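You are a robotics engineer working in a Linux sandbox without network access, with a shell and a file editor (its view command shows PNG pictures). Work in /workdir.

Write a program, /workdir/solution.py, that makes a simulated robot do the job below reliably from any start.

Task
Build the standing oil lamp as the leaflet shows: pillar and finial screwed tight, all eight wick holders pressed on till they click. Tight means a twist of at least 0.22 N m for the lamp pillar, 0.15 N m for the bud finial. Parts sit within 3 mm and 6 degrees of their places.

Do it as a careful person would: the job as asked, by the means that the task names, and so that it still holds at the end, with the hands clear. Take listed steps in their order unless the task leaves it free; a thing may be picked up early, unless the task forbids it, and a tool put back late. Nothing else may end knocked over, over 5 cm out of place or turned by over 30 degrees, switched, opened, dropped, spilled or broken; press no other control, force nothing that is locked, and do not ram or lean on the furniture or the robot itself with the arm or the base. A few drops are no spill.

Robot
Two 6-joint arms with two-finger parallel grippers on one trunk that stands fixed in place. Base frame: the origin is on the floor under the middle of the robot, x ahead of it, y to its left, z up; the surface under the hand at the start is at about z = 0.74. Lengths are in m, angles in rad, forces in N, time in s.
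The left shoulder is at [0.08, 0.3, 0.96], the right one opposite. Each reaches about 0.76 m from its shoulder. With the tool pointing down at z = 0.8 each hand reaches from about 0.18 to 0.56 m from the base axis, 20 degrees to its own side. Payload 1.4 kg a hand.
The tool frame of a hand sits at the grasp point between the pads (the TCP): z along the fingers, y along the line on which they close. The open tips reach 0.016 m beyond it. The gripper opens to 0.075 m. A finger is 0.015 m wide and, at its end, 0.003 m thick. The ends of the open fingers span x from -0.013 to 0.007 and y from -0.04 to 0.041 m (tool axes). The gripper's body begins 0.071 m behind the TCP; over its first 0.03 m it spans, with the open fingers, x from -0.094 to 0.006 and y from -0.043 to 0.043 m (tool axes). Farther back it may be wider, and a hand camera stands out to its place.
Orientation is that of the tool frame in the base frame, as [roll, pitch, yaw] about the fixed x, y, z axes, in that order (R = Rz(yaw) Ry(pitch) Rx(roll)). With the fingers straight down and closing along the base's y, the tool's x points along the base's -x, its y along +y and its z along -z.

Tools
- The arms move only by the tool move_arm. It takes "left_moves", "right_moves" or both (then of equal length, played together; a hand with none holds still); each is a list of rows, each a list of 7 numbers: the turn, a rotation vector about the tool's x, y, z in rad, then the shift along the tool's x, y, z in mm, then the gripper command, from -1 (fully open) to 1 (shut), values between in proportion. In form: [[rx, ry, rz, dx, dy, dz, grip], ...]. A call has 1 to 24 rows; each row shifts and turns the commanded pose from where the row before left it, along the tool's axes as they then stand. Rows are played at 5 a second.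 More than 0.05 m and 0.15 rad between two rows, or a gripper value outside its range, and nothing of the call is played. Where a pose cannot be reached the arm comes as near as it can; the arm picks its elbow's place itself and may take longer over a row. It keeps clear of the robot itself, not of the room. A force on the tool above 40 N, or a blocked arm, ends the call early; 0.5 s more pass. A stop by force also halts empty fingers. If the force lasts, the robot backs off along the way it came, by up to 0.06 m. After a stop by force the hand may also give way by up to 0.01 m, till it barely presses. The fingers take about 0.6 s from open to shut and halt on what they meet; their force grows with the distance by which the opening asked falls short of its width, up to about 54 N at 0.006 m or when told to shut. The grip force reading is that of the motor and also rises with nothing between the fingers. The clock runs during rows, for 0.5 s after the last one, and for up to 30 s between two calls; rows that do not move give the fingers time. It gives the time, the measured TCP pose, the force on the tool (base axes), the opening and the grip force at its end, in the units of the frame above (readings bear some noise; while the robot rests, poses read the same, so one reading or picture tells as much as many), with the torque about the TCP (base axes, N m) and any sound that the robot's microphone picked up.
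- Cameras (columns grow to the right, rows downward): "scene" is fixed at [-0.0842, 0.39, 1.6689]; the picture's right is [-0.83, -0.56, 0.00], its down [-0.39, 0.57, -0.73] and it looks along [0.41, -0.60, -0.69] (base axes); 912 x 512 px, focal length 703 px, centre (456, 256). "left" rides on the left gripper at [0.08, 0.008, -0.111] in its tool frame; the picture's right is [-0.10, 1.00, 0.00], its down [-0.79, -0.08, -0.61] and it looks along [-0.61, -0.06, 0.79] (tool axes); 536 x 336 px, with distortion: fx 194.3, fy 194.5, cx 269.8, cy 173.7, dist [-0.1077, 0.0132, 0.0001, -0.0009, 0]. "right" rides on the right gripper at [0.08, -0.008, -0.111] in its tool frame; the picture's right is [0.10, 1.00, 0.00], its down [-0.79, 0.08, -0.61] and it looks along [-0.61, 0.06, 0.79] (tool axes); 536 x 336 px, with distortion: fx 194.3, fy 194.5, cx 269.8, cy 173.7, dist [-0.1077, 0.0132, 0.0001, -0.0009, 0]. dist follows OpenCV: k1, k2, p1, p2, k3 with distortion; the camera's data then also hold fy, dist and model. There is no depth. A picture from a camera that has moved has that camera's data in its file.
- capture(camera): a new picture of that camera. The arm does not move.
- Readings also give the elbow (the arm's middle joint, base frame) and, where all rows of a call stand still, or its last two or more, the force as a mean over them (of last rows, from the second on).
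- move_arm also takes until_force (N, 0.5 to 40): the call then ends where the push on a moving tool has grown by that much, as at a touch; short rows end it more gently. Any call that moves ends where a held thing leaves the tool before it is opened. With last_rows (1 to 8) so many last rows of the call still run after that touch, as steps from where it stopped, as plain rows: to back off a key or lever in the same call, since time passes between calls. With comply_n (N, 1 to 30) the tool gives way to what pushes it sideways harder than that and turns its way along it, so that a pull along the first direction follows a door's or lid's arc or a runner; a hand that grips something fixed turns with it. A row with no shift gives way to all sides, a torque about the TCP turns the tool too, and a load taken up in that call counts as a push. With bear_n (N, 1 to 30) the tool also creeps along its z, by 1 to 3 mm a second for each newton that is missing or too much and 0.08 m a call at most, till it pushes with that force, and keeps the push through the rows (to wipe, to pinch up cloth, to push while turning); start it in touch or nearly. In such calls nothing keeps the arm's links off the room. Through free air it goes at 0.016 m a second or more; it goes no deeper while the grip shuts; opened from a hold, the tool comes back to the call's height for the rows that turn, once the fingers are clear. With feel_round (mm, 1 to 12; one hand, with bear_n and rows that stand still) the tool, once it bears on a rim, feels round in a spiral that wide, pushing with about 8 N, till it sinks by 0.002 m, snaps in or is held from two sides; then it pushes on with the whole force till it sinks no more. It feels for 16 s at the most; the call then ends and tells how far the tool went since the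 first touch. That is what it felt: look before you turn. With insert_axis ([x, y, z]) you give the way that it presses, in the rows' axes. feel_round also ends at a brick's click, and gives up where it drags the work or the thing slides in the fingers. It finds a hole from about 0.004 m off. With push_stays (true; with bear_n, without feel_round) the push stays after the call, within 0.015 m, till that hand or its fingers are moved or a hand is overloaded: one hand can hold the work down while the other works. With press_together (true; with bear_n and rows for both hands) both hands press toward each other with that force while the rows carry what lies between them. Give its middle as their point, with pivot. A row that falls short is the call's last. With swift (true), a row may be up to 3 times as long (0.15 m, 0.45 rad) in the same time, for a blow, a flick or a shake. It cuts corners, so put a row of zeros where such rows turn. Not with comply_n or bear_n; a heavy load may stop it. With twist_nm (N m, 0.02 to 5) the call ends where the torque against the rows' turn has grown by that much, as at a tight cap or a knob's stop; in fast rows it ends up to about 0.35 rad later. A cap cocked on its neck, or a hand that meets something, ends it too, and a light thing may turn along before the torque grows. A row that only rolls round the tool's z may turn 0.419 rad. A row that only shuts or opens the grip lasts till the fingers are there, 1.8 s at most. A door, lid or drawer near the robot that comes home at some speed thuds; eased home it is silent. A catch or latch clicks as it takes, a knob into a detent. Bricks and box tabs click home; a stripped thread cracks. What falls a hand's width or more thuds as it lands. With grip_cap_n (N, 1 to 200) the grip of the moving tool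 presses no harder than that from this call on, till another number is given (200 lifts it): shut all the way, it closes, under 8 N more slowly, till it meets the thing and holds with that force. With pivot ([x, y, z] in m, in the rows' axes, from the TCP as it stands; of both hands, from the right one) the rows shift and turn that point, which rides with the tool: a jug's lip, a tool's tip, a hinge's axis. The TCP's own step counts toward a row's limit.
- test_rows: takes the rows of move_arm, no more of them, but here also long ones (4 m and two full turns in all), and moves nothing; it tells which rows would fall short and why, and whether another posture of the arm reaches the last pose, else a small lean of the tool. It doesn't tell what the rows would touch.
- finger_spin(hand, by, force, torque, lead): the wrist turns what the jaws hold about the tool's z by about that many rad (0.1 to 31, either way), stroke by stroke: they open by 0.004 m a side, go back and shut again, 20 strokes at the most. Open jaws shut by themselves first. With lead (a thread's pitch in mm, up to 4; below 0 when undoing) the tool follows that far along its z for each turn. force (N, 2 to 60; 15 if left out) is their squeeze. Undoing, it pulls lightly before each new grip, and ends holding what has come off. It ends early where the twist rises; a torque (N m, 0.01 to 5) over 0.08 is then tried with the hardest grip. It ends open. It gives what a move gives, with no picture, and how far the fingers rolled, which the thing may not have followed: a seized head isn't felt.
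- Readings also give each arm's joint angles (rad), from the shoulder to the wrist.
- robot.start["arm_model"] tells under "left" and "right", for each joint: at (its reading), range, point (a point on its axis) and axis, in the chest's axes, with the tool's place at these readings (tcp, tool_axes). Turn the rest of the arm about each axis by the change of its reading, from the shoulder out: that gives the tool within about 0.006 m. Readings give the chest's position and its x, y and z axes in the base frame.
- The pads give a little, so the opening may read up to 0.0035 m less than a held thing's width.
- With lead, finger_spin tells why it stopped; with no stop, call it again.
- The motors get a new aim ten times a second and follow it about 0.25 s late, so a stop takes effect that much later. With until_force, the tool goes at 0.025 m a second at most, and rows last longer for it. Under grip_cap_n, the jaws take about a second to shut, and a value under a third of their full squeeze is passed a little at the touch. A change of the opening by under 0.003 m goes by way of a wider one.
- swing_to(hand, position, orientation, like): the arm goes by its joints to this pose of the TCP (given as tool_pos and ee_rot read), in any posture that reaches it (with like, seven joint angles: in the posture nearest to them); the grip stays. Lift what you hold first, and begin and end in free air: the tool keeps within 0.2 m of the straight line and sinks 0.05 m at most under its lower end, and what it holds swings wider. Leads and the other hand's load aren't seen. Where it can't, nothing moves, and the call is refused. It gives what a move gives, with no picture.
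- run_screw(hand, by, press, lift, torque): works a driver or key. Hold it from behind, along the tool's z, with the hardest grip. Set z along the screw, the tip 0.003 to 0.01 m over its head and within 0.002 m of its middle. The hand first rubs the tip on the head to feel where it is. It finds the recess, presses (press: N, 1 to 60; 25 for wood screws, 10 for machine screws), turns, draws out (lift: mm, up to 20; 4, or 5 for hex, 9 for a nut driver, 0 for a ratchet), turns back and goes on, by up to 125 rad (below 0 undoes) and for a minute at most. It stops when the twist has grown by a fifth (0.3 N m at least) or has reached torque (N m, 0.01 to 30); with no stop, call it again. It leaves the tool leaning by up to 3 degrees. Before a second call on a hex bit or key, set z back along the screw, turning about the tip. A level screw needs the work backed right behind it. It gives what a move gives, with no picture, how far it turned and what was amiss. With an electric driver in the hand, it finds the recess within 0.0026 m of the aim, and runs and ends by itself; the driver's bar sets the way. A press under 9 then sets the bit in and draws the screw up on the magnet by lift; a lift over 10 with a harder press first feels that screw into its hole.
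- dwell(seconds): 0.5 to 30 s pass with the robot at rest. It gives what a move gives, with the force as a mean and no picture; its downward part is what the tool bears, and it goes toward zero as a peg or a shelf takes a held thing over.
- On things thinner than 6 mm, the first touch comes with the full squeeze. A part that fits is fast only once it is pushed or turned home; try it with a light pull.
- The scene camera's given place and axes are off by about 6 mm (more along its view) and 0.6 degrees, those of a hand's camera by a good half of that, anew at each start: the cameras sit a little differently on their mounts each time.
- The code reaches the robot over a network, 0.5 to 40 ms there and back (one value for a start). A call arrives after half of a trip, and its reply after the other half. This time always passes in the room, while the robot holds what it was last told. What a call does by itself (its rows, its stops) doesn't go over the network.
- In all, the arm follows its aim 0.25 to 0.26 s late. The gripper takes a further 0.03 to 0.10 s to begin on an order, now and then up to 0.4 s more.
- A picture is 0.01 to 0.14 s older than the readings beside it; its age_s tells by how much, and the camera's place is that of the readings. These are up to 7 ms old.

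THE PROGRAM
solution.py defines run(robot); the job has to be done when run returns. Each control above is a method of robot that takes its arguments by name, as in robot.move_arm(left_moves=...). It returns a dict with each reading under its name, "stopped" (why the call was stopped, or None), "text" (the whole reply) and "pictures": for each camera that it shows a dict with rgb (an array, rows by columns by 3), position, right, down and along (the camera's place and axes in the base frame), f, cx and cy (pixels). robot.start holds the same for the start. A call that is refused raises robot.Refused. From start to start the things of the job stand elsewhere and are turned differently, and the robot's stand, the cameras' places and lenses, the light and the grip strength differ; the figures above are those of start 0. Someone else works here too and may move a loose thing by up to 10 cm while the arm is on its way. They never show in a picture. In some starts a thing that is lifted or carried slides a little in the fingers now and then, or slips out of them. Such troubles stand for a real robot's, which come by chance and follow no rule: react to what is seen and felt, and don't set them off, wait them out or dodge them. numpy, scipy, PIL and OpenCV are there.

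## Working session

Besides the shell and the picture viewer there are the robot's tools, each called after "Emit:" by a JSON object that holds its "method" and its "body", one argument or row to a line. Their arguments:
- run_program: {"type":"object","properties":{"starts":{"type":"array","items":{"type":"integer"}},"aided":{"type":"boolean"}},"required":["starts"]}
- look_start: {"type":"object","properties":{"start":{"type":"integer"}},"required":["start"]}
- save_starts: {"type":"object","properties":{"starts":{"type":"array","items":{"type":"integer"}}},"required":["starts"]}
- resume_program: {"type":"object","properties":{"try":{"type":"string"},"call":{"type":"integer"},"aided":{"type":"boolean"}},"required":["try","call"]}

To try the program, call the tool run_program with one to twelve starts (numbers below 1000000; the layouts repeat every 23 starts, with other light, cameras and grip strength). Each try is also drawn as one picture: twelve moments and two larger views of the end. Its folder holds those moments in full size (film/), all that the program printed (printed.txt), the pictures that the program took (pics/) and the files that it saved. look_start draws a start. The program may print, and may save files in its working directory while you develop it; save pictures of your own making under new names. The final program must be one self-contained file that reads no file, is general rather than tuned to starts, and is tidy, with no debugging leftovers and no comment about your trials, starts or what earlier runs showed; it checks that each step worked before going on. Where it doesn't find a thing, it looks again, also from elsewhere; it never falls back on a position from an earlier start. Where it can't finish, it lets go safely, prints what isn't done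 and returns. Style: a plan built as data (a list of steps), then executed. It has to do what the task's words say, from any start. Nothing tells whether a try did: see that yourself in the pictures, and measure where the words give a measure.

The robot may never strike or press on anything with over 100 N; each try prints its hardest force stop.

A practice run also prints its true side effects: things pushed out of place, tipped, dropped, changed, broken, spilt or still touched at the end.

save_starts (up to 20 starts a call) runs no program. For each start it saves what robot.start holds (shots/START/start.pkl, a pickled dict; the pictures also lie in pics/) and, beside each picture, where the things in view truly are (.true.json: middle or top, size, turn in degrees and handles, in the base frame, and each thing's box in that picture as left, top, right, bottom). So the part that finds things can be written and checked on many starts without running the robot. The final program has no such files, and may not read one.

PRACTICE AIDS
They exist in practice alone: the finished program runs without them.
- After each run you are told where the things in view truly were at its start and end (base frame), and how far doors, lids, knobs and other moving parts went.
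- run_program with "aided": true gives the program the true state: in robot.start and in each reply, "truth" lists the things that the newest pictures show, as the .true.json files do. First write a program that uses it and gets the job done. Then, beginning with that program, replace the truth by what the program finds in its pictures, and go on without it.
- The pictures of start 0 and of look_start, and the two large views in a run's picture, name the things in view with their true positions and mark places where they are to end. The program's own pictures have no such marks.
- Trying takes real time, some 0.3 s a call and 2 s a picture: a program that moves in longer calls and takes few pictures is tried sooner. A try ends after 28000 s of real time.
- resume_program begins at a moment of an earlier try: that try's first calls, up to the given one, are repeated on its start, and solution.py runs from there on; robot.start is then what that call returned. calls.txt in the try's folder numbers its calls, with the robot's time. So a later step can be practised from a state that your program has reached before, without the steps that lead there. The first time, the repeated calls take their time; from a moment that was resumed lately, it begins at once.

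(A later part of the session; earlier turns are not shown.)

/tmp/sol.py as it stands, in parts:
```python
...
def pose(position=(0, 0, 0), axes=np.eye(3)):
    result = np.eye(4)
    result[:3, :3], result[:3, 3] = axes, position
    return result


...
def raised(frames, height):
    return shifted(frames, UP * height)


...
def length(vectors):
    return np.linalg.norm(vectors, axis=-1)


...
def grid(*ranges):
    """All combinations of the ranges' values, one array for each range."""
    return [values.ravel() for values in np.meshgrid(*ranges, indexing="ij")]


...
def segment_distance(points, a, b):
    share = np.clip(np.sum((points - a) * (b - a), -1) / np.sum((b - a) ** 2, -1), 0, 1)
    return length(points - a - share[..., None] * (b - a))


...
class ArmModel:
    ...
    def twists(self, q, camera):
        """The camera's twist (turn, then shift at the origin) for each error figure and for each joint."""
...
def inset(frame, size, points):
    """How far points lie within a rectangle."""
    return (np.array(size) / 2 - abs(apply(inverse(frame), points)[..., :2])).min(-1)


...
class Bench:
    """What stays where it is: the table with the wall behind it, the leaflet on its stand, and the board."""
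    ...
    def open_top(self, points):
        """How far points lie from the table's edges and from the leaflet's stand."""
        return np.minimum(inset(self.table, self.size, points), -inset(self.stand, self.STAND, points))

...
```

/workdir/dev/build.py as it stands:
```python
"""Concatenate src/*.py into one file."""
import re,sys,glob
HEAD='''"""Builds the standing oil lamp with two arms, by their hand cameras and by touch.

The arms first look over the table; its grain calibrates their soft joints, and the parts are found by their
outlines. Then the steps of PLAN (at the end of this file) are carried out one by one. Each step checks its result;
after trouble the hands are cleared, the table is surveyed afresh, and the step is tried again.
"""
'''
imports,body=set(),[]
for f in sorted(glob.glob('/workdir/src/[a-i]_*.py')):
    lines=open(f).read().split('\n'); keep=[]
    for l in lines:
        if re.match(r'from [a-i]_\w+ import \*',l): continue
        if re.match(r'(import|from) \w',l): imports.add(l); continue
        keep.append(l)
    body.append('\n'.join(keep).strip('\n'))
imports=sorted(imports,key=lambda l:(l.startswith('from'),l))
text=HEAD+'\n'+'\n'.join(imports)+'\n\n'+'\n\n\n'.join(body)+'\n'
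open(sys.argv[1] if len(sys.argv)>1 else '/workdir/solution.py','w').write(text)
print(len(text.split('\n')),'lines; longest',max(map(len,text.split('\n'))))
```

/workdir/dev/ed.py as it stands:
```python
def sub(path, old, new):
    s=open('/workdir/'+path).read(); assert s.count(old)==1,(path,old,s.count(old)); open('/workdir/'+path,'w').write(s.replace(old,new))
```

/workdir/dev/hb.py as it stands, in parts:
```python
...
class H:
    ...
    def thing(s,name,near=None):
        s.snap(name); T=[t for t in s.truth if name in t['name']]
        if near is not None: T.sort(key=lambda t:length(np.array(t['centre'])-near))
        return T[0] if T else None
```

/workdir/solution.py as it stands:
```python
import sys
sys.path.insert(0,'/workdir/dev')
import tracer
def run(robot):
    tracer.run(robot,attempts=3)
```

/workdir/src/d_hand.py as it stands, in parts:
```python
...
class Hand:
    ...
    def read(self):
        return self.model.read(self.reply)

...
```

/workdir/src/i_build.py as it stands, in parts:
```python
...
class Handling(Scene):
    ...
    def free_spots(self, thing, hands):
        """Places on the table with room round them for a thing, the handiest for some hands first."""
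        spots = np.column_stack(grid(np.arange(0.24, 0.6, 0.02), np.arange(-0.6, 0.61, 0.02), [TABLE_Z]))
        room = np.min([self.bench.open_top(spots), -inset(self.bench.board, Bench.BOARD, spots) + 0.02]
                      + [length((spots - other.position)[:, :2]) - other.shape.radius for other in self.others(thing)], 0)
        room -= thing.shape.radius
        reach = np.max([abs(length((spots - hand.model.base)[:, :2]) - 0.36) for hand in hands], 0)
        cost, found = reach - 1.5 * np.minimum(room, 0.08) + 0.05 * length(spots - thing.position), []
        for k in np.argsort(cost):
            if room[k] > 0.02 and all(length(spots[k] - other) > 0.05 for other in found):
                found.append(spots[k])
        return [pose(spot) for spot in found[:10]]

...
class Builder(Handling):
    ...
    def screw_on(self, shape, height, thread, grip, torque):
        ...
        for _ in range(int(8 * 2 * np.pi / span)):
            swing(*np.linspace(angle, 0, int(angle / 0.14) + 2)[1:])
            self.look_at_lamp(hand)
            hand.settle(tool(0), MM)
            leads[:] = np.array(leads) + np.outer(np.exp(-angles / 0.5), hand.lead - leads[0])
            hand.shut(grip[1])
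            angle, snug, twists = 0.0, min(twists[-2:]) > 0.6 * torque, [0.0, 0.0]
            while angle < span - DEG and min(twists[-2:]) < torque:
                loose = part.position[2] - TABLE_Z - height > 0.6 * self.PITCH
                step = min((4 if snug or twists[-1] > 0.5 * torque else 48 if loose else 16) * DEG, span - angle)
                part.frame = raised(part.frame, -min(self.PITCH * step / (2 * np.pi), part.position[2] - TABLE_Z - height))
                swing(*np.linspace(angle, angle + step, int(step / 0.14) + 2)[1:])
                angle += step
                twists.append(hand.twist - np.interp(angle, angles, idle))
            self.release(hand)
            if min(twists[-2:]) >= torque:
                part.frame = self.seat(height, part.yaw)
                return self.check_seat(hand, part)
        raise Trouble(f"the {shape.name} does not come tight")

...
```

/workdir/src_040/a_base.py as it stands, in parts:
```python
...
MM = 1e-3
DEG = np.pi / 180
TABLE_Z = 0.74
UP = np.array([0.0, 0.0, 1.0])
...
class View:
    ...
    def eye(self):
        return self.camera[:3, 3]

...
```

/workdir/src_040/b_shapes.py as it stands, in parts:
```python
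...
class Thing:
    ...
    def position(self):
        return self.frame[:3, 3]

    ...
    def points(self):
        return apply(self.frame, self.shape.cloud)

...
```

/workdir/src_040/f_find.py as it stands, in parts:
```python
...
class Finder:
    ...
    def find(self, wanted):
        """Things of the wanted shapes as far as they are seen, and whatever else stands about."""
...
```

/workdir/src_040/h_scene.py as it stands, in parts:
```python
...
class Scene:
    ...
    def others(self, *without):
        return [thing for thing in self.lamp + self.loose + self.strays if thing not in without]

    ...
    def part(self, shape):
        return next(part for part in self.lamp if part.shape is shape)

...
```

```bash
cd /workdir; sed -n 1,59p src/b_shapes.py; cat src/c_room.py src/e_bench.py
```

```text
from a_base import *
from scipy.spatial import ConvexHull


# ---------------------------------------------------------------- the lamp's parts

class Shape:
    """A turned part, given by its profile in mm (radius, height), with beaks drawn out of its rim if it has any.

    grip gives the height at which it is best held, its width there, and how high up it can still be held.
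    """

    def __init__(self, name, profile, grip, beaks=0, beak=None, pins=(0, 0)):
        self.name, self.beaks = name, beaks
        self.grip_height, self.grip_width, self.grip_top = np.array(grip) * MM
        self.profile = np.array(profile, float) * MM
        self.height, self.base_radius = self.profile[:, 1].max(), self.profile[1, 0]
        pieces = [np.linspace(a, b, int(length(b - a) / (3 * MM)) + 1, endpoint=False)
                  for a, b in zip(self.profile, self.profile[1:])]
        radii, heights = np.vstack(pieces + [self.profile[-1:]]).T[:, :, None]
        count = 180 if beaks else 96 if radii.max() > 30 * MM else 48
        angles = np.arange(count) * 2 * np.pi / count
        heights = heights + 0 * angles
        if beaks:
            reach, half_width, rise, power = beak
            point = np.clip(1 - abs(wrap(angles, 2 * np.pi / beaks)) / (half_width * DEG), 0, 1) ** power
            share = np.clip((radii - radii.max()) / (9 * MM) + 1, 0, 1) * point
            radii, heights = radii + share * reach * MM, heights + share * rise * MM
        self.grid = np.stack([radii * np.cos(angles), radii * np.sin(angles), heights], -1)
        self.radius = float(length(self.grid[..., :2]).max())
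        low, high = self.grid[:-1], self.grid[1:]
        self.quads = np.stack([low, np.roll(low, -1, 1), np.roll(high, -1, 1), high], 2)
        self.middles = self.quads.mean(2)
        self.normals = unit(np.cross(self.quads[:, :, 2] - self.quads[:, :, 0],
                                     self.quads[:, :, 3] - self.quads[:, :, 1]))
        self.pins = [(pins[0] * along(2 * np.pi * k / beaks) + pins[1] * UP) * MM for k in range(beaks)]
        pins = [pin + UP * height * MM + along(angle) * 1.8 * MM
                for pin in self.pins for height in (2, 6) for angle in np.arange(4) * np.pi / 2]
        self.cloud = np.vstack([thin(self.grid[:len(pieces[0]) - 1:-1].reshape(-1, 3), 3.5 * MM), *pins])
        self.skin = thin(self.grid.reshape(-1, 3), max(self.radius / 14, 1.2 * MM))
        self.hull = np.array([along(angle) * self.radius + UP * height
                              for angle in np.arange(8) * np.pi / 4 for height in (0, self.height)])

    def rests(self):
        """The ways in which the part can rest on a level surface, upright first, with its middle over the origin."""
        if self.radius > 0.04:
            return [np.eye(4)]
        (r, z), (last_r, last_z) = self.profile[1:].T, self.profile[:-1].T
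        middle = UP * np.average((z + last_z) / 2, weights=(z - last_z) * (r * r + r * last_r + last_r * last_r))
        section = np.vstack([self.profile, self.profile * (-1, 1)])
        hull, found = ConvexHull(section), []
        for ends, (out, up, offset) in zip(section[hull.simplices], hull.equations):
            spots = np.sort((ends - middle[::2]) @ (-up, out))
            if out > -1e-6 and spots[0] < 0.5 * MM and spots[1] > -0.5 * MM and spots[1] - spots[0] > 2.5 * MM:
                frame = turns(1, np.arctan2(out, -up))
                found.append(shifted(frame, -apply(frame, middle) * (1, 1, 0) - UP * offset))
        return sorted(found, key=lambda frame: -frame[2, 2])

    def distance(self, points):
from b_shapes import *


# ---------------------------------------------------------------- the room that an arm takes up

class Solid:
    """Convex blocks, given by their corners in mm, with a table of distances to them."""

    def __init__(self, blocks, cell):
        blocks = [np.array(block, float) * MM for block in blocks]
        self.blocks, self.corners, self.cell = blocks, np.vstack(blocks), cell
        self.low = self.corners.min(0) - 0.045
        self.last = np.int32((self.corners.max(0) + 0.045 - self.low) / cell)
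        filled = np.zeros(self.last + 1, bool)
        for block in blocks:
            first, last = (np.int32((end - self.low) / cell) for end in (block.min(0), block.max(0) + 2 * cell))
            window = tuple(slice(a, b) for a, b in zip(first, last))
            points, planes = np.moveaxis(np.mgrid[window], 0, -1) * cell + self.low, ConvexHull(block).equations
            filled[window] |= np.all([points @ plane[:3] + plane[3] < cell / 3 for plane in planes], 0)
        inner, outer = (np.float32(ndimage.distance_transform_edt(mask)) for mask in (filled, ~filled))
        self.table = (outer - inner) * cell

    def distance(self, points):
        cells = np.clip(np.int32((points - self.low) / self.cell + 0.5), 0, self.last)
        return self.table[cells[..., 0], cells[..., 1], cells[..., 2]]


def slabs(*levels):
    """Corners of a block from its sections (z, x from, x to, y from, y to)."""
    return [(x, y, z) for z, *sides in levels for x in sides[:2] for y in sides[2:]]


FINGER = Solid([slabs((16, -8, 6.5, 0, 3), (0, -20, 6.5, 0, 5), (-20, -35, 6.5, 0, 10)),
                slabs((-20, -35, 6.5, 0, 10), (-38, -55, 6.5, 0, 17)),
                slabs((-38, -55, 6.5, 0, 17), (-52, -94, 6.5, 0, 23), (-64, -94, 6.5, 0, 15))], MM)
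PALM = Solid([slabs((-64, -94, 6.5, -43, 43), (-101, -94, 6.5, -43, 43)),
              [(-44 + 31 * np.cos(a), 31 * np.sin(a), z) for a in np.arange(8) * np.pi / 4 for z in (-95, -200)],
              slabs((-100, -96, -60, -18, 18), (-136, -96, -60, -18, 18)),
              slabs((-125, -44, 90, -16, 16), (-139, -44, 90, -16, 16)),
              [(x, y, z) for x, z in ((93, -113), (105, -128), (93, -149), (76, -129)) for y in (-22, 22)]], 2 * MM)


def hand_corners(gap):
    finger = FINGER.corners + (0, gap / 2, 0)
    return np.vstack([finger, finger * (1, -1, 1), PALM.corners])


def hand_distance(local, gap):
    """Distance from points in the tool frame to the hand."""
    beside = np.stack([local[..., 0], abs(local[..., 1]) - gap / 2, local[..., 2]], -1)
    return np.minimum(FINGER.distance(beside), PALM.distance(local))


TRUNK_MIDDLE, TRUNK_SIZE = np.array([0.0, 0.0, 0.83]), np.array([0.33, 0.9, 0.1])
TRUNK_EDGES = np.vstack([np.linspace(a, b, 113 if a[1] != b[1] else 14) for side in (-0.45, 0.45) for a, b in (
    ((0.165, -0.45, 0.83 + side / 9), (0.165, 0.45, 0.83 + side / 9)), ((0.165, side, 0.78), (0.165, side, 0.88)),
    ((0.06, side, 0.78), (0.165, side, 0.78)), ((0.06, side, 0.88), (0.165, side, 0.88)))])


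def trunk_distance(corners):
    return (abs(corners - TRUNK_MIDDLE) - TRUNK_SIZE / 2).max(-1).min(-1)


def behind_trunk(eyes, points):
    return trunk_distance(np.linspace(eyes, points, 24, axis=-2)) < 0.003


def own_clearance(model, q, gap):
    """For arrays of joint angles, how far the hand keeps from the table, the trunk and its own arm.

    The further a place is from the fingertips, the less exactly it is known, and the more room it is given.
    The robot itself keeps off the trunk by its readings, so the poses as read must be clear of it too.
    """
    (tools, skeletons), own = model.tools(q), hand_corners(gap)
    corners, read = apply_each(tools, own), model.forward(q)[0]
    trunk = trunk_distance(apply_each(read, own))
    near = np.float32(read[trunk < 0.04])
    edges = hand_distance((np.float32(TRUNK_EDGES) - near[:, None, :3, 3]) @ near[:, :3, :3], gap).min(-1)
    trunk[trunk < 0.04] = np.minimum(trunk[trunk < 0.04], edges + 0.002)
    forearm = np.linspace(skeletons[:, 1], skeletons[:, 2], 8, axis=1)
    return np.min([(corners[..., 2] - TABLE_Z - 0.018 * length(own)).min(-1) + 0.002,
                   trunk, trunk_distance(corners) + 0.015, trunk_distance(forearm) - 0.04,
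                   segment_distance(corners, skeletons[:, :1], skeletons[:, 1:2]).min(-1) - 0.055,
                   segment_distance(corners, model.base, model.base - 0.1 * UP).min(-1) - 0.075], 0)


def clearance(model, q, gap, points, load=None):
    """For arrays of joint angles, how far the arm, its hand and its load keep from points."""
    tools, skeletons = model.tools(q)
    corners, room = apply_each(tools, hand_corners(gap)), np.full(len(q), 0.04)
    tall = thin(points[points[:, 2] > TABLE_Z + 0.09], 0.012)
    for part in np.array_split(np.arange(len(q)), len(q) // 30 + 1) if len(q) else ():
        def near(cloud, places, reach):
            return np.float32(cloud[np.all((cloud > places.min((0, 1)) - reach) & (cloud < places.max((0, 1)) + reach), 1)])

        frames = np.float32(tools[part])
        local = (near(points, corners[part], 0.12 if load else 0.04) - frames[:, None, :3, 3]) @ frames[:, :3, :3]
        found = [hand_distance(local, gap) - 0.02 * np.minimum(length(local), 0.2)]
        beside = near(tall, skeletons[part], 0.1)
        for link, radius in enumerate((0.055, 0.06, 0.045, 0.042)):
            found.append(segment_distance(beside, skeletons[part, link, None], skeletons[part, link + 1, None]) - radius)
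        if load:
            found.append(load.shape.distance(apply(inverse(load.in_hand), local)))
            found.append(apply_each(tools[part] @ load.in_hand, load.shape.hull)[..., 2] - TABLE_Z)
        room[part] = np.concatenate(found, 1).min(1, initial=0.04)
    return room
from d_hand import *


# ---------------------------------------------------------------- the table, the leaflet and the board

class Plan:
    """Maps of the work area as seen from straight above."""

    CELL, ORIGIN, SHAPE = 2 * MM, np.array([0.05, -1.05]), (470, 950)

    @classmethod
    def points(cls, cells, height=0.0):
        xy = cls.ORIGIN + np.asarray(cells) * cls.CELL
        return np.concatenate([xy, np.full(xy.shape[:-1] + (1,), TABLE_Z + height)], -1)

    @classmethod
    def everywhere(cls):
        return cls.points(np.moveaxis(np.indices(cls.SHAPE), 0, -1))

    @classmethod
    def votes(cls, views, masks, height):
        """For each kind of mask, how many views show it at each place of this height. Near views count more."""
        coarse, total = cls.points(np.moveaxis(np.mgrid[2:cls.SHAPE[0]:5, 2:cls.SHAPE[1]:5], 0, -1), height), 0
        for view, kinds in zip(views, masks):
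            pixels, weight = (cv2.resize(np.float32(values), cls.SHAPE[::-1])
                              for values in (view.project(coarse), (0.3 / length(coarse - view.eye)) ** 2))
            total = total + cv2.remap(np.float32(np.dstack(kinds)), pixels, None, cv2.INTER_LINEAR) * weight[..., None]
        return np.moveaxis(total, 2, 0)

    @classmethod
    def lay(cls, score, size):
        """The pose of the rectangle of this size that covers the highest score. Its x points away from the robot."""
        side = max(cls.SHAPE)

        def best(angle):
            axes = turns(2, angle)[:2, :2]
            start = np.array(cls.SHAPE) / 2 - axes @ (side / 2, side / 2)
            turned = cv2.warpAffine(score, np.c_[axes[::-1, ::-1], start[::-1]], (side, side),
                                    flags=cv2.INTER_LINEAR | cv2.WARP_INVERSE_MAP)
            means = cv2.blur(turned, tuple(np.int32(np.array(size[::-1]) / cls.CELL) // 2 * 2 + 1))
            return means.max(), angle, cls.points(start + axes @ np.unravel_index(means.argmax(), means.shape))

        angle = max(map(best, np.arange(-90, 90, 4) * DEG))[1]
        _, angle, middle = max(map(best, angle + np.arange(-3, 3.1, 0.5) * DEG))
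        return pose(middle, rot(UP * (angle + np.pi * (along(angle) @ middle < 0))))


def rectangle(size, height=0.0):
    return np.c_[np.array([(-1, -1), (1, -1), (1, 1), (-1, 1)]) * size / 2, np.full(4, height)]


def inset(frame, size, points):
    """How far points lie within a rectangle."""
    return (np.array(size) / 2 - abs(apply(inverse(frame), points)[..., :2])).min(-1)


def sheet(origin, first, second, cell):
    a, b = grid(*(np.linspace(0, 1, int(length(side) / cell) + 2) for side in (first, second)))
    return np.array(origin) + np.outer(a, first) + np.outer(b, second)


class Bench:
    """What stays where it is: the table with the wall behind it, the leaflet on its stand, and the board."""

    BOARD, BOARD_HEIGHT = (0.086, 0.18), 0.012
    STAND, LEAFLET = (0.2, 0.42), np.array([0.08, 0.0, 0.287])

    def __init__(self, views):
        masks = [(view.table, view.warm, view.pale) for view in views]
        table, warm, pale = Plan.votes(views, masks, 0.0)
        total = table + warm + pale + 0.1
        labels = ndimage.label(grown(table / total > 0.6, -3))[0]
        top = grown(labels == np.bincount(labels[labels > 0]).argmax(), 3)
        middle, self.size, angle = cv2.minAreaRect(np.float32(Plan.points(np.argwhere(top))[:, :2]))
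        self.table = pose((*middle, TABLE_Z), rot(UP * angle * DEG))
        within = inset(self.table, self.size, Plan.everywhere()) > 0
        self.stand = Plan.lay(np.float32((pale - table) / total * within), self.STAND)
        slices = [(table, warm, pale), Plan.votes(views, masks, self.BOARD_HEIGHT)]
        solid = np.min([(warm - 3 * table) / (warm + 3 * table + pale + 0.1) for table, warm, pale in slices], 0)
        self.board = Plan.lay(blur(np.float32(solid * within), 2), self.BOARD)
        (depth, width), (short, long) = self.STAND, np.array(self.BOARD) - 0.003
        corner, across = np.array([-depth / 2, -width / 2 - 0.005, 0]), np.array([0, width + 0.01, 0])
        edge = corner + [(0, 0, 0), self.LEAFLET, (depth, 0, 0)]
        self.faces = [apply(self.stand, face) for face in (
            edge, edge + across, np.vstack([edge[:2], edge[1::-1] + across]))]
        self.faces.append(TRUNK_MIDDLE + rectangle(TRUNK_SIZE[:2], TRUNK_SIZE[2] / 2))
        back = apply(inverse(self.stand) @ self.table, rectangle(self.size))[:, 0].max()
        self.points = np.vstack([
            apply(self.stand, sheet(corner, across, self.LEAFLET, 0.012)),
            apply(self.stand, sheet(corner, across, (back + depth / 2, 0, 0), 0.03)),
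            apply(self.stand, sheet((back + 0.01, -0.8, 0), (0, 1.6, 0), (0, 0, 0.6), 0.03)),
            apply(self.board, sheet((-short / 2, -long / 2, self.BOARD_HEIGHT), (short, 0, 0), (0, long, 0), 0.005))])

    def floor(self, point):
        """The point of the table or the board under a point."""
        return np.r_[point[:2], TABLE_Z + self.BOARD_HEIGHT * (inset(self.board, self.BOARD, point) > 0)]

    def open_top(self, points):
        """How far points lie from the table's edges and from the leaflet's stand."""
        return np.minimum(inset(self.table, self.size, points), -inset(self.stand, self.STAND, points))

    def evidence(self, view):
        """For each pixel: 1 where a part is, -1 where none is, 0 where the picture does not tell.

        The first layer speaks of places lower than the board's top, which it may hide; the second of all above.
        """
        result = np.float32(view.warm | ~grown(grown(~view.table & ~view.warm & ~view.pale, -4), 8))
        beyond = ~view.region(apply(self.table, rectangle(self.size)))
        for face in self.faces:
            beyond |= view.region(face)
        result[grown(beyond, 2)] = 0
        shades = edge_image(view)
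        contrast = length(shades - np.median(shades[view.table], 0)) if view.table.any() else 0 * result
        halo = grown(view.table, 2) & (contrast < 0.45 * cv2.dilate(contrast, np.ones((5, 5))))
        result[view.table | halo] = -1
        top, bottom = (view.region(apply(self.board, rectangle(self.BOARD, z))) for z in (self.BOARD_HEIGHT, 0))
        result[grown(top | bottom, 1) & (result > 0)] = 0
        low, wood = result.copy(), grown(top & (view.warm | view.pale), -2)
        if wood.sum() > 100:
            weight, shades = np.float32(wood), np.log(blur(view.rgb, 0.6) + 6)
            for _ in range(3):
                usual = blur(shades * weight[..., None], 10) / (blur(weight, 10)[..., None] + 1e-6)
                odd = (abs(shades - usual).max(-1) > 0.16) & wood
                weight = np.float32(wood & ~odd) + 0.01 * wood
            result[wood] = np.where(grown(grown(odd, 2), -2), 1, -1)[wood]
        return np.dstack([low, result])
```

```bash
cd /workdir; cat src/f_find.py; ls runs/040_start0 | head -40; head -c 600 runs/040_start0/calls.txt; nproc
```

```text
from e_bench import *
from scipy.linalg import block_diag
from scipy.optimize import linear_sum_assignment


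# ---------------------------------------------------------------- finding the parts

UNSEEN = 0.3


class Finder:
    """Explains what several views show of brass by the silhouettes of parts."""

    def __init__(self, bench, views):
        self.bench, self.views = bench, views
        self.evidence = [bench.evidence(view) for view in views]

    def explain(self, thing):
        """Take a known thing out of the evidence."""
        for view, evidence in zip(self.views, self.evidence):
            if view.inside(view.project(thing.points)).any():
                covered = thing.shape.paint(view, thing.frame, np.zeros(2), view.table.shape[::-1])
                evidence[grown(covered, 2)[..., None] & (evidence > 0)] = 0

    def spots(self):
        """Middles and radii of the lumps that no view sees through, the widest first. The board may hide a part of one."""
        places, found = Plan.everywhere(), []
        on_board = inset(self.bench.board, Bench.BOARD, places)
        for layer, (floor, where) in enumerate([(0.0, on_board < 0), (Bench.BOARD_HEIGHT, on_board > -0.004)]):
            masks = [(evidence[..., layer] > 0, evidence[..., layer] < 0) for evidence in self.evidence]
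            full, empty = Plan.votes(self.views, masks, floor + 0.009)
            solid = full > 2.5 * empty + 0.5
            solid |= grown(solid, 3) & (empty < 0.5) & (on_board > -0.012)
            solid &= where & (self.bench.open_top(places) > -0.02)
            depth = blur(np.float32(ndimage.distance_transform_edt(solid)), 1) * Plan.CELL
            for cell in np.argwhere((depth == ndimage.maximum_filter(depth, 7)) & (depth > 3.2 * MM)):
                found.append((depth[tuple(cell)], Plan.points(cell, floor)))
        return sorted(found, key=lambda spot: -spot[0])

    def filled(self, point):
        """Whether all views show a part at a point."""
        return all(sample(evidence, view.project(point)).max() > 0 for view, evidence in zip(self.views, self.evidence))

    def best_views(self, point, count=8):
        told = [np.mean(abs(sample(evidence, view.project(point + grid_of(0.012, 0.006))))) / length(view.eye - point)
                for view, evidence in zip(self.views, self.evidence)]
        return [k for k in np.argsort(told)[::-1][:count] if told[k] > 0]

    def score(self, shape, frame, chosen, shifts=np.zeros((1, 3))):
        """For shifts of a part: the area that it explains less what it wrongly covers, and that as a share."""
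        points = apply(frame, shape.skin)
        middle, cell = points.mean(0), max(shape.radius / 6, 2.5 * MM)
        gain, told, total = np.zeros(len(shifts)), np.zeros(len(shifts)), 1e-9
        for k in chosen:
            view = self.views[k]
            distance = length(middle - view.eye)
            across = (points - view.eye) @ np.linalg.svd((middle - view.eye)[None])[2][1:].T
            across *= (distance / length(points - view.eye))[:, None]
            kept = np.unique(np.floor(across / cell) @ (1, 4096), return_index=True)[1]
            moves = view.project(middle + shifts) - view.project(middle)
            values = sample(self.evidence[k], view.project(points[kept]) + moves[:, None])
            values = np.where(points[kept, 2] < TABLE_Z + Bench.BOARD_HEIGHT, values[..., 0], values[..., 1])
            gain += np.sum(values, 1) * cell ** 2 / distance
            told += np.sum(abs(values), 1) * cell ** 2 / distance
            total += len(kept) * cell ** 2 / distance
        return gain, gain / np.maximum(told, 0.4 * total)

    def match(self, shape, frames, chosen, reach):
        """The best of some poses, each shifted over the table: its gain, its share and the pose."""
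        def best(frame, reach, step):
            shifts = grid_of(reach, step)
            gain, share = self.score(shape, frame, chosen, shifts)
            return gain.max(), share[gain.argmax()], shifted(frame, shifts[gain.argmax()])

        frame = max((best(frame, reach, reach / 3) for frame in frames), key=lambda found: found[0])[2]
        return best(frame, reach / 3, reach / 12)

    def guesses(self, radius, point):
        """The parts and rests that best explain a lump of this radius here, by area and outline, the best first."""
        chosen, found = self.best_views(point + 0.01 * UP), []
        for shape in SHAPES if chosen else ():
            if not 0.45 * shape.radius - 2 * MM < radius < shape.radius + 0.012:
                continue
            for rest in shape.rests():
                period = 360 // shape.beaks if shape.beaks else 1 if abs(rest[2, 2]) > 0.99 else 360
                frames = shifted(turns(2, np.arange(0, period, min(period / 10, 20)) * DEG)[:period] @ rest, point)
                gain, share, frame = self.match(shape, frames, chosen, 0.009)
                found.append([gain * max(share, 0) * (1 if rest[2, 2] > 0.99 else 0.75), share, frame, shape])
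        found = [guess for guess in sorted(found, key=lambda guess: -guess[0])[:4] if guess[1] > 0.1]
        for guess in found:
            views, thing = [self.views[k] for k in chosen[:6]], Thing(guess[3], guess[2])
            guess[0] *= fit([thing], views, (0, 0, 0), (2 * MM, 2 * MM, 0), reach=3) ** 2
        return sorted(found, key=lambda guess: -guess[0])

    def shows(self, thing):
        """From 1, where the views show the thing in its place, to -1, where they show that place empty."""
        return self.score(thing.shape, thing.frame, self.best_views(thing.middle))[1][0]

    def find(self, wanted):
        """Things of the wanted shapes as far as they are seen, and whatever else stands about."""
        lumps = []
        for _ in range(2):
            for radius, point in self.spots():
                guesses = self.guesses(radius, point)
                if guesses and guesses[0][1] > 0.4:
                    lumps.append(guesses)
                    self.explain(Thing(guesses[0][3], guesses[0][2]))
        choice = [[next((guess for guess in lump if guess[3] is shape), None) for shape in wanted] for lump in lumps]
        worth = np.array([[guess[0] / lump[0][0] * lump[0][1] if guess else 0 for guess in row]
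                          for lump, row in zip(lumps, choice)]).reshape(len(lumps), len(wanted))
        taken = {i: choice[i][j] for i, j in zip(*linear_sum_assignment(-worth)) if worth[i, j] > 0.25}
        return ([Thing(guess[3], guess[2]) for guess in taken.values()],
                [Thing(lump[0][3], lump[0][2]) for i, lump in enumerate(lumps) if i not in taken])


def grid_of(reach, step):
    """Level shifts in a square."""
    steps = np.arange(-reach, reach + step / 2, step)
    return np.column_stack(grid(steps, steps, [0.0]))


def hand_pixels(view):
    """Where the hand shows in its own camera's picture."""
    if not hasattr(view, "hand"):
        fingers = [(block + (0, view.gap / 2, 0)) * (1, side, 1) for block in FINGER.blocks for side in (1, -1)]
        region = np.zeros(view.table.shape, np.uint8)
        for block in fingers + PALM.blocks[:1]:
            cv2.fillConvexPoly(region, cv2.convexHull(np.int32(view.project(apply(view.tool, block)))), 1)
        view.hand = np.float32(grown(region, 4) & ~view.table & ~view.warm & ~view.pale)
    return view.hand


def depth_image(view, things):
    """How far off the nearest of some things is at each pixel."""
    points = np.vstack([thing.points for thing in things] + [np.zeros((0, 3))])
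    pixels, depth = view.project(points), np.full(view.table.shape, 9, np.float32)
    seen = view.inside(pixels, 0)
    np.minimum.at(depth, tuple(np.int32(pixels[seen] + 0.5).T[::-1]), length(points[seen] - view.eye))
    return cv2.erode(depth, np.ones((7, 7)))


def fit(things, views, turn, shift, others=(), starts=(np.eye(4),), reach=4, lead=0.04):
    """Move things as one till their outlines lie on the edges in the views.

    Returns the share of the outline that was found; it tends to UNSEEN where little of the things is in sight.
    turn and shift tell how far off they may be: for the base's axes, or as a matrix with a column for each way.
    The search begins from each of the motions in starts; the first has a lead. Other things may hide the things.
    A bright or dark background makes outlines seem a little narrower or wider; that is fitted as well.
    """
    doubt, pivot = block_diag(*(np.diag(ways) if np.ndim(ways) == 1 else ways for ways in (turn, shift)), 0.5), things[0].middle
    prior = np.linalg.inv(doubt @ doubt.T + 1e-12 * np.eye(7))
    depths = [[depth_image(view, [other for other in (*things, *others) if other is not thing]) for thing in things]
              for view in views]

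    def outlines(view, hiding, motion):
        """Points of the things as they stand now that will lie on the outline after a motion."""
        found = []
        for thing, depth in zip(things, hiding):
            local, normals, spans = thing.shape.outline(view, motion @ thing.frame)
            points = apply(motion @ thing.frame, local)
            pixels = view.project(points)
            seen = (sample(hand_pixels(view), pixels - 2 * normals) < 0.5) & ~behind_trunk(view.eye, points) & (
                sample(depth, pixels) > length(points - view.eye) - 0.007)
            found.append((apply(thing.frame, local[seen]), normals[seen], spans[seen]))
        return view, *map(np.concatenate, zip(*found))

    def settle(motion, total, reaches):
        sights = [outlines(view, hiding, motion) for view, hiding in zip(views, depths)]
        for reach in reaches:
            normal, pull, hits, count = prior.copy(), -prior @ total, 20 * UNSEEN, 20.0
            for view, points, normals, spans in sights:
                points = apply(motion, points)
                pixels = view.project(points)
                offset, clear = find_edges(view, pixels + total[6] * normals, normals, reach)
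                gain = np.sum((view.project(points + 1e-4 * np.eye(3)[:, None]) - pixels) * normals, 2).T / 1e-4
                rows = np.c_[np.cross(points - apply(motion, pivot), gain), gain, np.ones(len(gain))]
                weight = spans * clear / (1 + (offset / (0.35 * reach)) ** 2) ** 2
                normal += (rows.T * weight) @ rows
                pull += (rows.T * weight) @ offset
                hits, count = hits + np.sum(spans * clear / (1 + offset ** 4)), count + spans.sum()
            change = np.linalg.solve(normal, pull)
            motion, total = shifted(turn_about(apply(motion, pivot), change[:3]) @ motion, change[3:6]), total + change
            total[6] = np.clip(total[6], -0.7, 0.7)
        return motion, total, hits / count

    tries = [settle(start, np.zeros(7), (reach, reach, 3, 3, 2, 2)) for start in starts]
    best = np.argmax([state[2] + lead * (state is tries[0]) for state in tries])
    motion, _, share = settle(*tries[best][:2], (2, 2, 2))
    for thing in things:
        thing.frame = motion @ thing.frame
    return share


def spins(thing, degrees):
    return [turn_about(thing.position, UP * angle * DEG) for angle in degrees]
calls.txt
ck1.pkl
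ck10.pkl
ck11.pkl
ck12.pkl
ck13.pkl
ck14.pkl
ck15.pkl
ck16.pkl
ck17.pkl
ck18.pkl
ck19.pkl
ck2.pkl
ck3.pkl
ck4.pkl
ck5.pkl
ck6.pkl
ck7.pkl
ck8.pkl
ck9.pkl
fail.pkl
film
film.png
joints.txt
log.txt
moves.txt
ov
pics
printed.txt
solution.py
truth0.pkl
truth1.pkl
truth10.pkl
truth11.pkl
truth12.pkl
truth13.pkl
truth14.pkl
truth15.pkl
truth16.pkl
truth17.pkl
1 2.4 s move_arm
2 5.2 s move_arm
3 9.5 s move_arm
4 10.3 s move_arm
5 10.3 s capture
6 13.1 s move_arm
7 13.8 s move_arm
8 13.9 s capture
9 16.5 s move_arm
10 17.2 s move_arm
11 17.2 s capture
12 20.4 s move_arm
13 21.2 s move_arm
14 21.2 s capture
15 23.8 s move_arm
16 24.5 s move_arm
17 25.3 s move_arm
18 25.3 s capture
19 27.7 s move_arm
20 28.4 s move_arm
21 28.5 s capture
22 31.6 s move_arm
23 32.4 s move_arm
24 32.4 s capture
25 34.4 s move_arm
26 35.2 s move_arm
27 35.2 s capture
28 37.8 s move_arm
29 38.5 s move_arm
30 38.5 s capture
31 41.1 s move_arm
32 41.9 s move_arm
33 41.9 s cap2
```

```bash
cd /workdir; sed -i 's/\bPlan\b\./Overhead./g; s/^class Plan:/class Overhead:/' src/*.py; grep -n "\bPlan\b" src/*.py dev/tracer.py; python3 dev/build.py; python3 - <<'EOF'
import ast,collections
t=ast.parse(open('/workdir/solution.py').read()); c=collections.Counter()
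for n in t.body:
    if isinstance(n,(ast.FunctionDef,ast.ClassDef)): c[n.name]+=1
    elif isinstance(n,ast.Assign):
        for x in ast.walk(n.targets[0]):
            if isinstance(x,ast.Name): c[x.id]+=1
print([k for k,v in c.items() if v>1])
src=open('/workdir/solution.py').read()
import re
for k in c:
    if len(re.findall(r'\b'+k+r'\b',src))<2: print('unused',k)
for n in ast.walk(t):
    if isinstance(n,ast.FunctionDef) and len(re.findall(r'\b'+n.name+r'\b',src))<2: print('unused def',n.name)
EOF
OMP_NUM_THREADS=1 python3 -c "import solution; print(len(solution.PLAN))"; head -22 solution.py; awk 'length>120' solution.py | wc -l; python3 -m pyflakes solution.py 2>&1 | head; ls runs | sed 's/.*start//' | sort -nu | tr '\n' ' '; ls shots | sort -n | tr '\n' ' '; df -h /workdir | tail -1
```

```text
2184 lines; longest 131
[]
19
"""Builds the standing oil lamp with two arms, by their hand cameras and by touch.

The arms first look over the table; its grain calibrates their soft joints, and the parts are found by their
outlines. Then the steps of PLAN (at the end of this file) are carried out one by one. Each step checks its result;
after trouble the hands are cleared, the table is surveyed afresh, and the step is tried again.
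"""

import contextlib
import cv2
import numpy as np
from scipy import ndimage
from scipy.linalg import block_diag
from scipy.optimize import linear_sum_assignment
from scipy.sparse.csgraph import dijkstra
from scipy.spatial import ConvexHull
from scipy.spatial.transform import Rotation

MM = 1e-3
DEG = np.pi / 180
TABLE_Z = 0.74
UP = np.array([0.0, 0.0, 1.0])

12
python3.13: No module named pyflakes
0 1 2 3 4 5 6 7 8 9 10 11 12 13 15 18 19 20 32 36 43 0 1 2 3 4 5 6 7 8 9 10 11 12 13 14 15 16 17 18 19 20 21 22 32 36 43 55 78 /dev/vda        252G   14G   68G  18% /
```

```bash
cd /workdir; grep -n '.\{121,\}' src/*.py
```

```text
src/b_shapes.py:61:        return np.maximum(length(points[..., :2]) - self.radius, abs(points[..., 2] - self.height / 2) - self.height / 2)
src/c_room.py:94:            return np.float32(cloud[np.all((cloud > places.min((0, 1)) - reach) & (cloud < places.max((0, 1)) + reach), 1)])
src/c_room.py:101:            found.append(segment_distance(beside, skeletons[part, link, None], skeletons[part, link + 1, None]) - radius)
src/f_find.py:26:        """Middles and radii of the lumps that no view sees through, the widest first. The board may hide a part of one."""
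src/f_find.py:150:    doubt, pivot = block_diag(*(np.diag(ways) if np.ndim(ways) == 1 else ways for ways in (turn, shift)), 0.5), things[0].middle
src/g_plan.py:128:            level, tilt, depth, aside = grid((height, height + 0.003), np.arange(-180, 180, 5), (0.009, 0.012, 0.0145), [0.0])
src/g_plan.py:139:        """Tool poses on a part at a pose. Leaning, a part that lay is set down on its rim as nearly upright as may be."""
src/h_scene.py:87:            self.loose, self.strays = finder.find(self.unused + [part.shape for part in self.lamp if part is self.doubted])
src/h_scene.py:168:        turn = np.column_stack([0.3 * across, 0.15 * np.cross(across, UP), 3 * (thing.shape.beaks > 0) * thing.frame[:3, 2]]) * DEG
src/i_build.py:50:                      + [length((spots - other.position)[:, :2]) - other.shape.radius for other in self.others(thing)], 0)
src/i_build.py:250:        belief = np.exp(-0.5 * length(offsets / (3 * MM, 1.2 * MM, 1)) ** 2) + 0.03 * np.exp(-length(offsets) / (4 * MM))
src/i_build.py:476:                part.frame = raised(part.frame, -min(self.PITCH * step / (2 * np.pi), part.position[2] - TABLE_Z - height))
```

```bash
cd /workdir; cat > /tmp/e2.py <<'EOF'
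import sys; sys.path.insert(0,'dev')
from ed import sub
sub('src/b_shapes.py','''        return np.maximum(length(points[..., :2]) - self.radius, abs(points[..., 2] - self.height / 2) - self.height / 2)
''','''        half = self.height / 2
        return np.maximum(length(points[..., :2]) - self.radius, abs(points[..., 2] - half) - half)
''')
sub('src/c_room.py','''            return np.float32(cloud[np.all((cloud > places.min((0, 1)) - reach) & (cloud < places.max((0, 1)) + reach), 1)])
''','''            low, high = places.min((0, 1)) - reach, places.max((0, 1)) + reach
            return np.float32(cloud[np.all((cloud > low) & (cloud < high), 1)])
''')
sub('src/c_room.py','''            found.append(segment_distance(beside, skeletons[part, link, None], skeletons[part, link + 1, None]) - radius)
''','''            first, last = skeletons[part, link, None], skeletons[part, link + 1, None]
            found.append(segment_distance(beside, first, last) - radius)
''')
sub('src/f_find.py','''"""Middles and radii of the lumps that no view sees through, the widest first. The board may hide a part of one."""''',
'''"""Radii and middles of the lumps that no view sees through, the widest first. The board may hide a part."""''')
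sub('src/f_find.py','''    doubt, pivot = block_diag(*(np.diag(ways) if np.ndim(ways) == 1 else ways for ways in (turn, shift)), 0.5), things[0].middle
    prior = np.linalg.inv(doubt @ doubt.T + 1e-12 * np.eye(7))
''','''    doubt = block_diag(*(np.diag(ways) if np.ndim(ways) == 1 else ways for ways in (turn, shift)), 0.5)
    prior, pivot = np.linalg.inv(doubt @ doubt.T + 1e-12 * np.eye(7)), things[0].middle
''')
sub('src/g_plan.py','''            level, tilt, depth, aside = grid((height, height + 0.003), np.arange(-180, 180, 5), (0.009, 0.012, 0.0145), [0.0])
''','''            level, tilt, depth, aside = grid((height, height + 0.003), np.arange(-180, 180, 5),
                                             (0.009, 0.012, 0.0145), [0.0])
''')
sub('src/g_plan.py','''"""Tool poses on a part at a pose. Leaning, a part that lay is set down on its rim as nearly upright as may be."""''',
'''"""Tool poses on a part at a pose. Leaning, a part that lay is set on its rim, as upright as may be."""''')
sub('src/h_scene.py','''            self.loose, self.strays = finder.find(self.unused + [part.shape for part in self.lamp if part is self.doubted])
''','''            doubted = [part.shape for part in self.lamp if part is self.doubted]
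            self.loose, self.strays = finder.find(self.unused + doubted)
''')
sub('src/h_scene.py','''        turn = np.column_stack([0.3 * across, 0.15 * np.cross(across, UP), 3 * (thing.shape.beaks > 0) * thing.frame[:3, 2]]) * DEG
''','''        spin = 3 * (thing.shape.beaks > 0) * thing.frame[:3, 2]
        turn = np.column_stack([0.3 * across, 0.15 * np.cross(across, UP), spin]) * DEG
''')
sub('src/i_build.py','''        room = np.min([self.bench.open_top(spots), -inset(self.bench.board, Bench.BOARD, spots) + 0.02]
                      + [length((spots - other.position)[:, :2]) - other.shape.radius for other in self.others(thing)], 0)
''','''        gaps = [length((spots - other.position)[:, :2]) - other.shape.radius for other in self.others(thing)]
        room = np.min([self.bench.open_top(spots), -inset(self.bench.board, Bench.BOARD, spots) + 0.02, *gaps], 0)
''')
sub('src/i_build.py','''        belief = np.exp(-0.5 * length(offsets / (3 * MM, 1.2 * MM, 1)) ** 2) + 0.03 * np.exp(-length(offsets) / (4 * MM))
''','''        belief = np.exp(-0.5 * length(offsets / (3 * MM, 1.2 * MM, 1)) ** 2)
        belief += 0.03 * np.exp(-length(offsets) / (4 * MM))
''')
sub('src/i_build.py','''                loose = part.position[2] - TABLE_Z - height > 0.6 * self.PITCH
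                step = min((4 if snug or twists[-1] > 0.5 * torque else 48 if loose else 16) * DEG, span - angle)
                part.frame = raised(part.frame, -min(self.PITCH * step / (2 * np.pi), part.position[2] - TABLE_Z - height))
''','''                left = part.position[2] - TABLE_Z - height
                pace = 4 if snug or twists[-1] > 0.5 * torque else 48 if left > 0.6 * self.PITCH else 16
                step = min(pace * DEG, span - angle)
                part.frame = raised(part.frame, -min(self.PITCH * step / (2 * np.pi), left))
''')
EOF
python3 /tmp/e2.py; python3 dev/build.py; OMP_NUM_THREADS=1 python3 -c "import solution; print(len(solution.PLAN))"; rm -rf src_041; cp -r src src_041; cp solution.py dev/sol_041.py; grep -n -i "trial\|start [0-9]\|debug\|earlier run" solution.py
```

```text
2192 lines; longest 120
19
```

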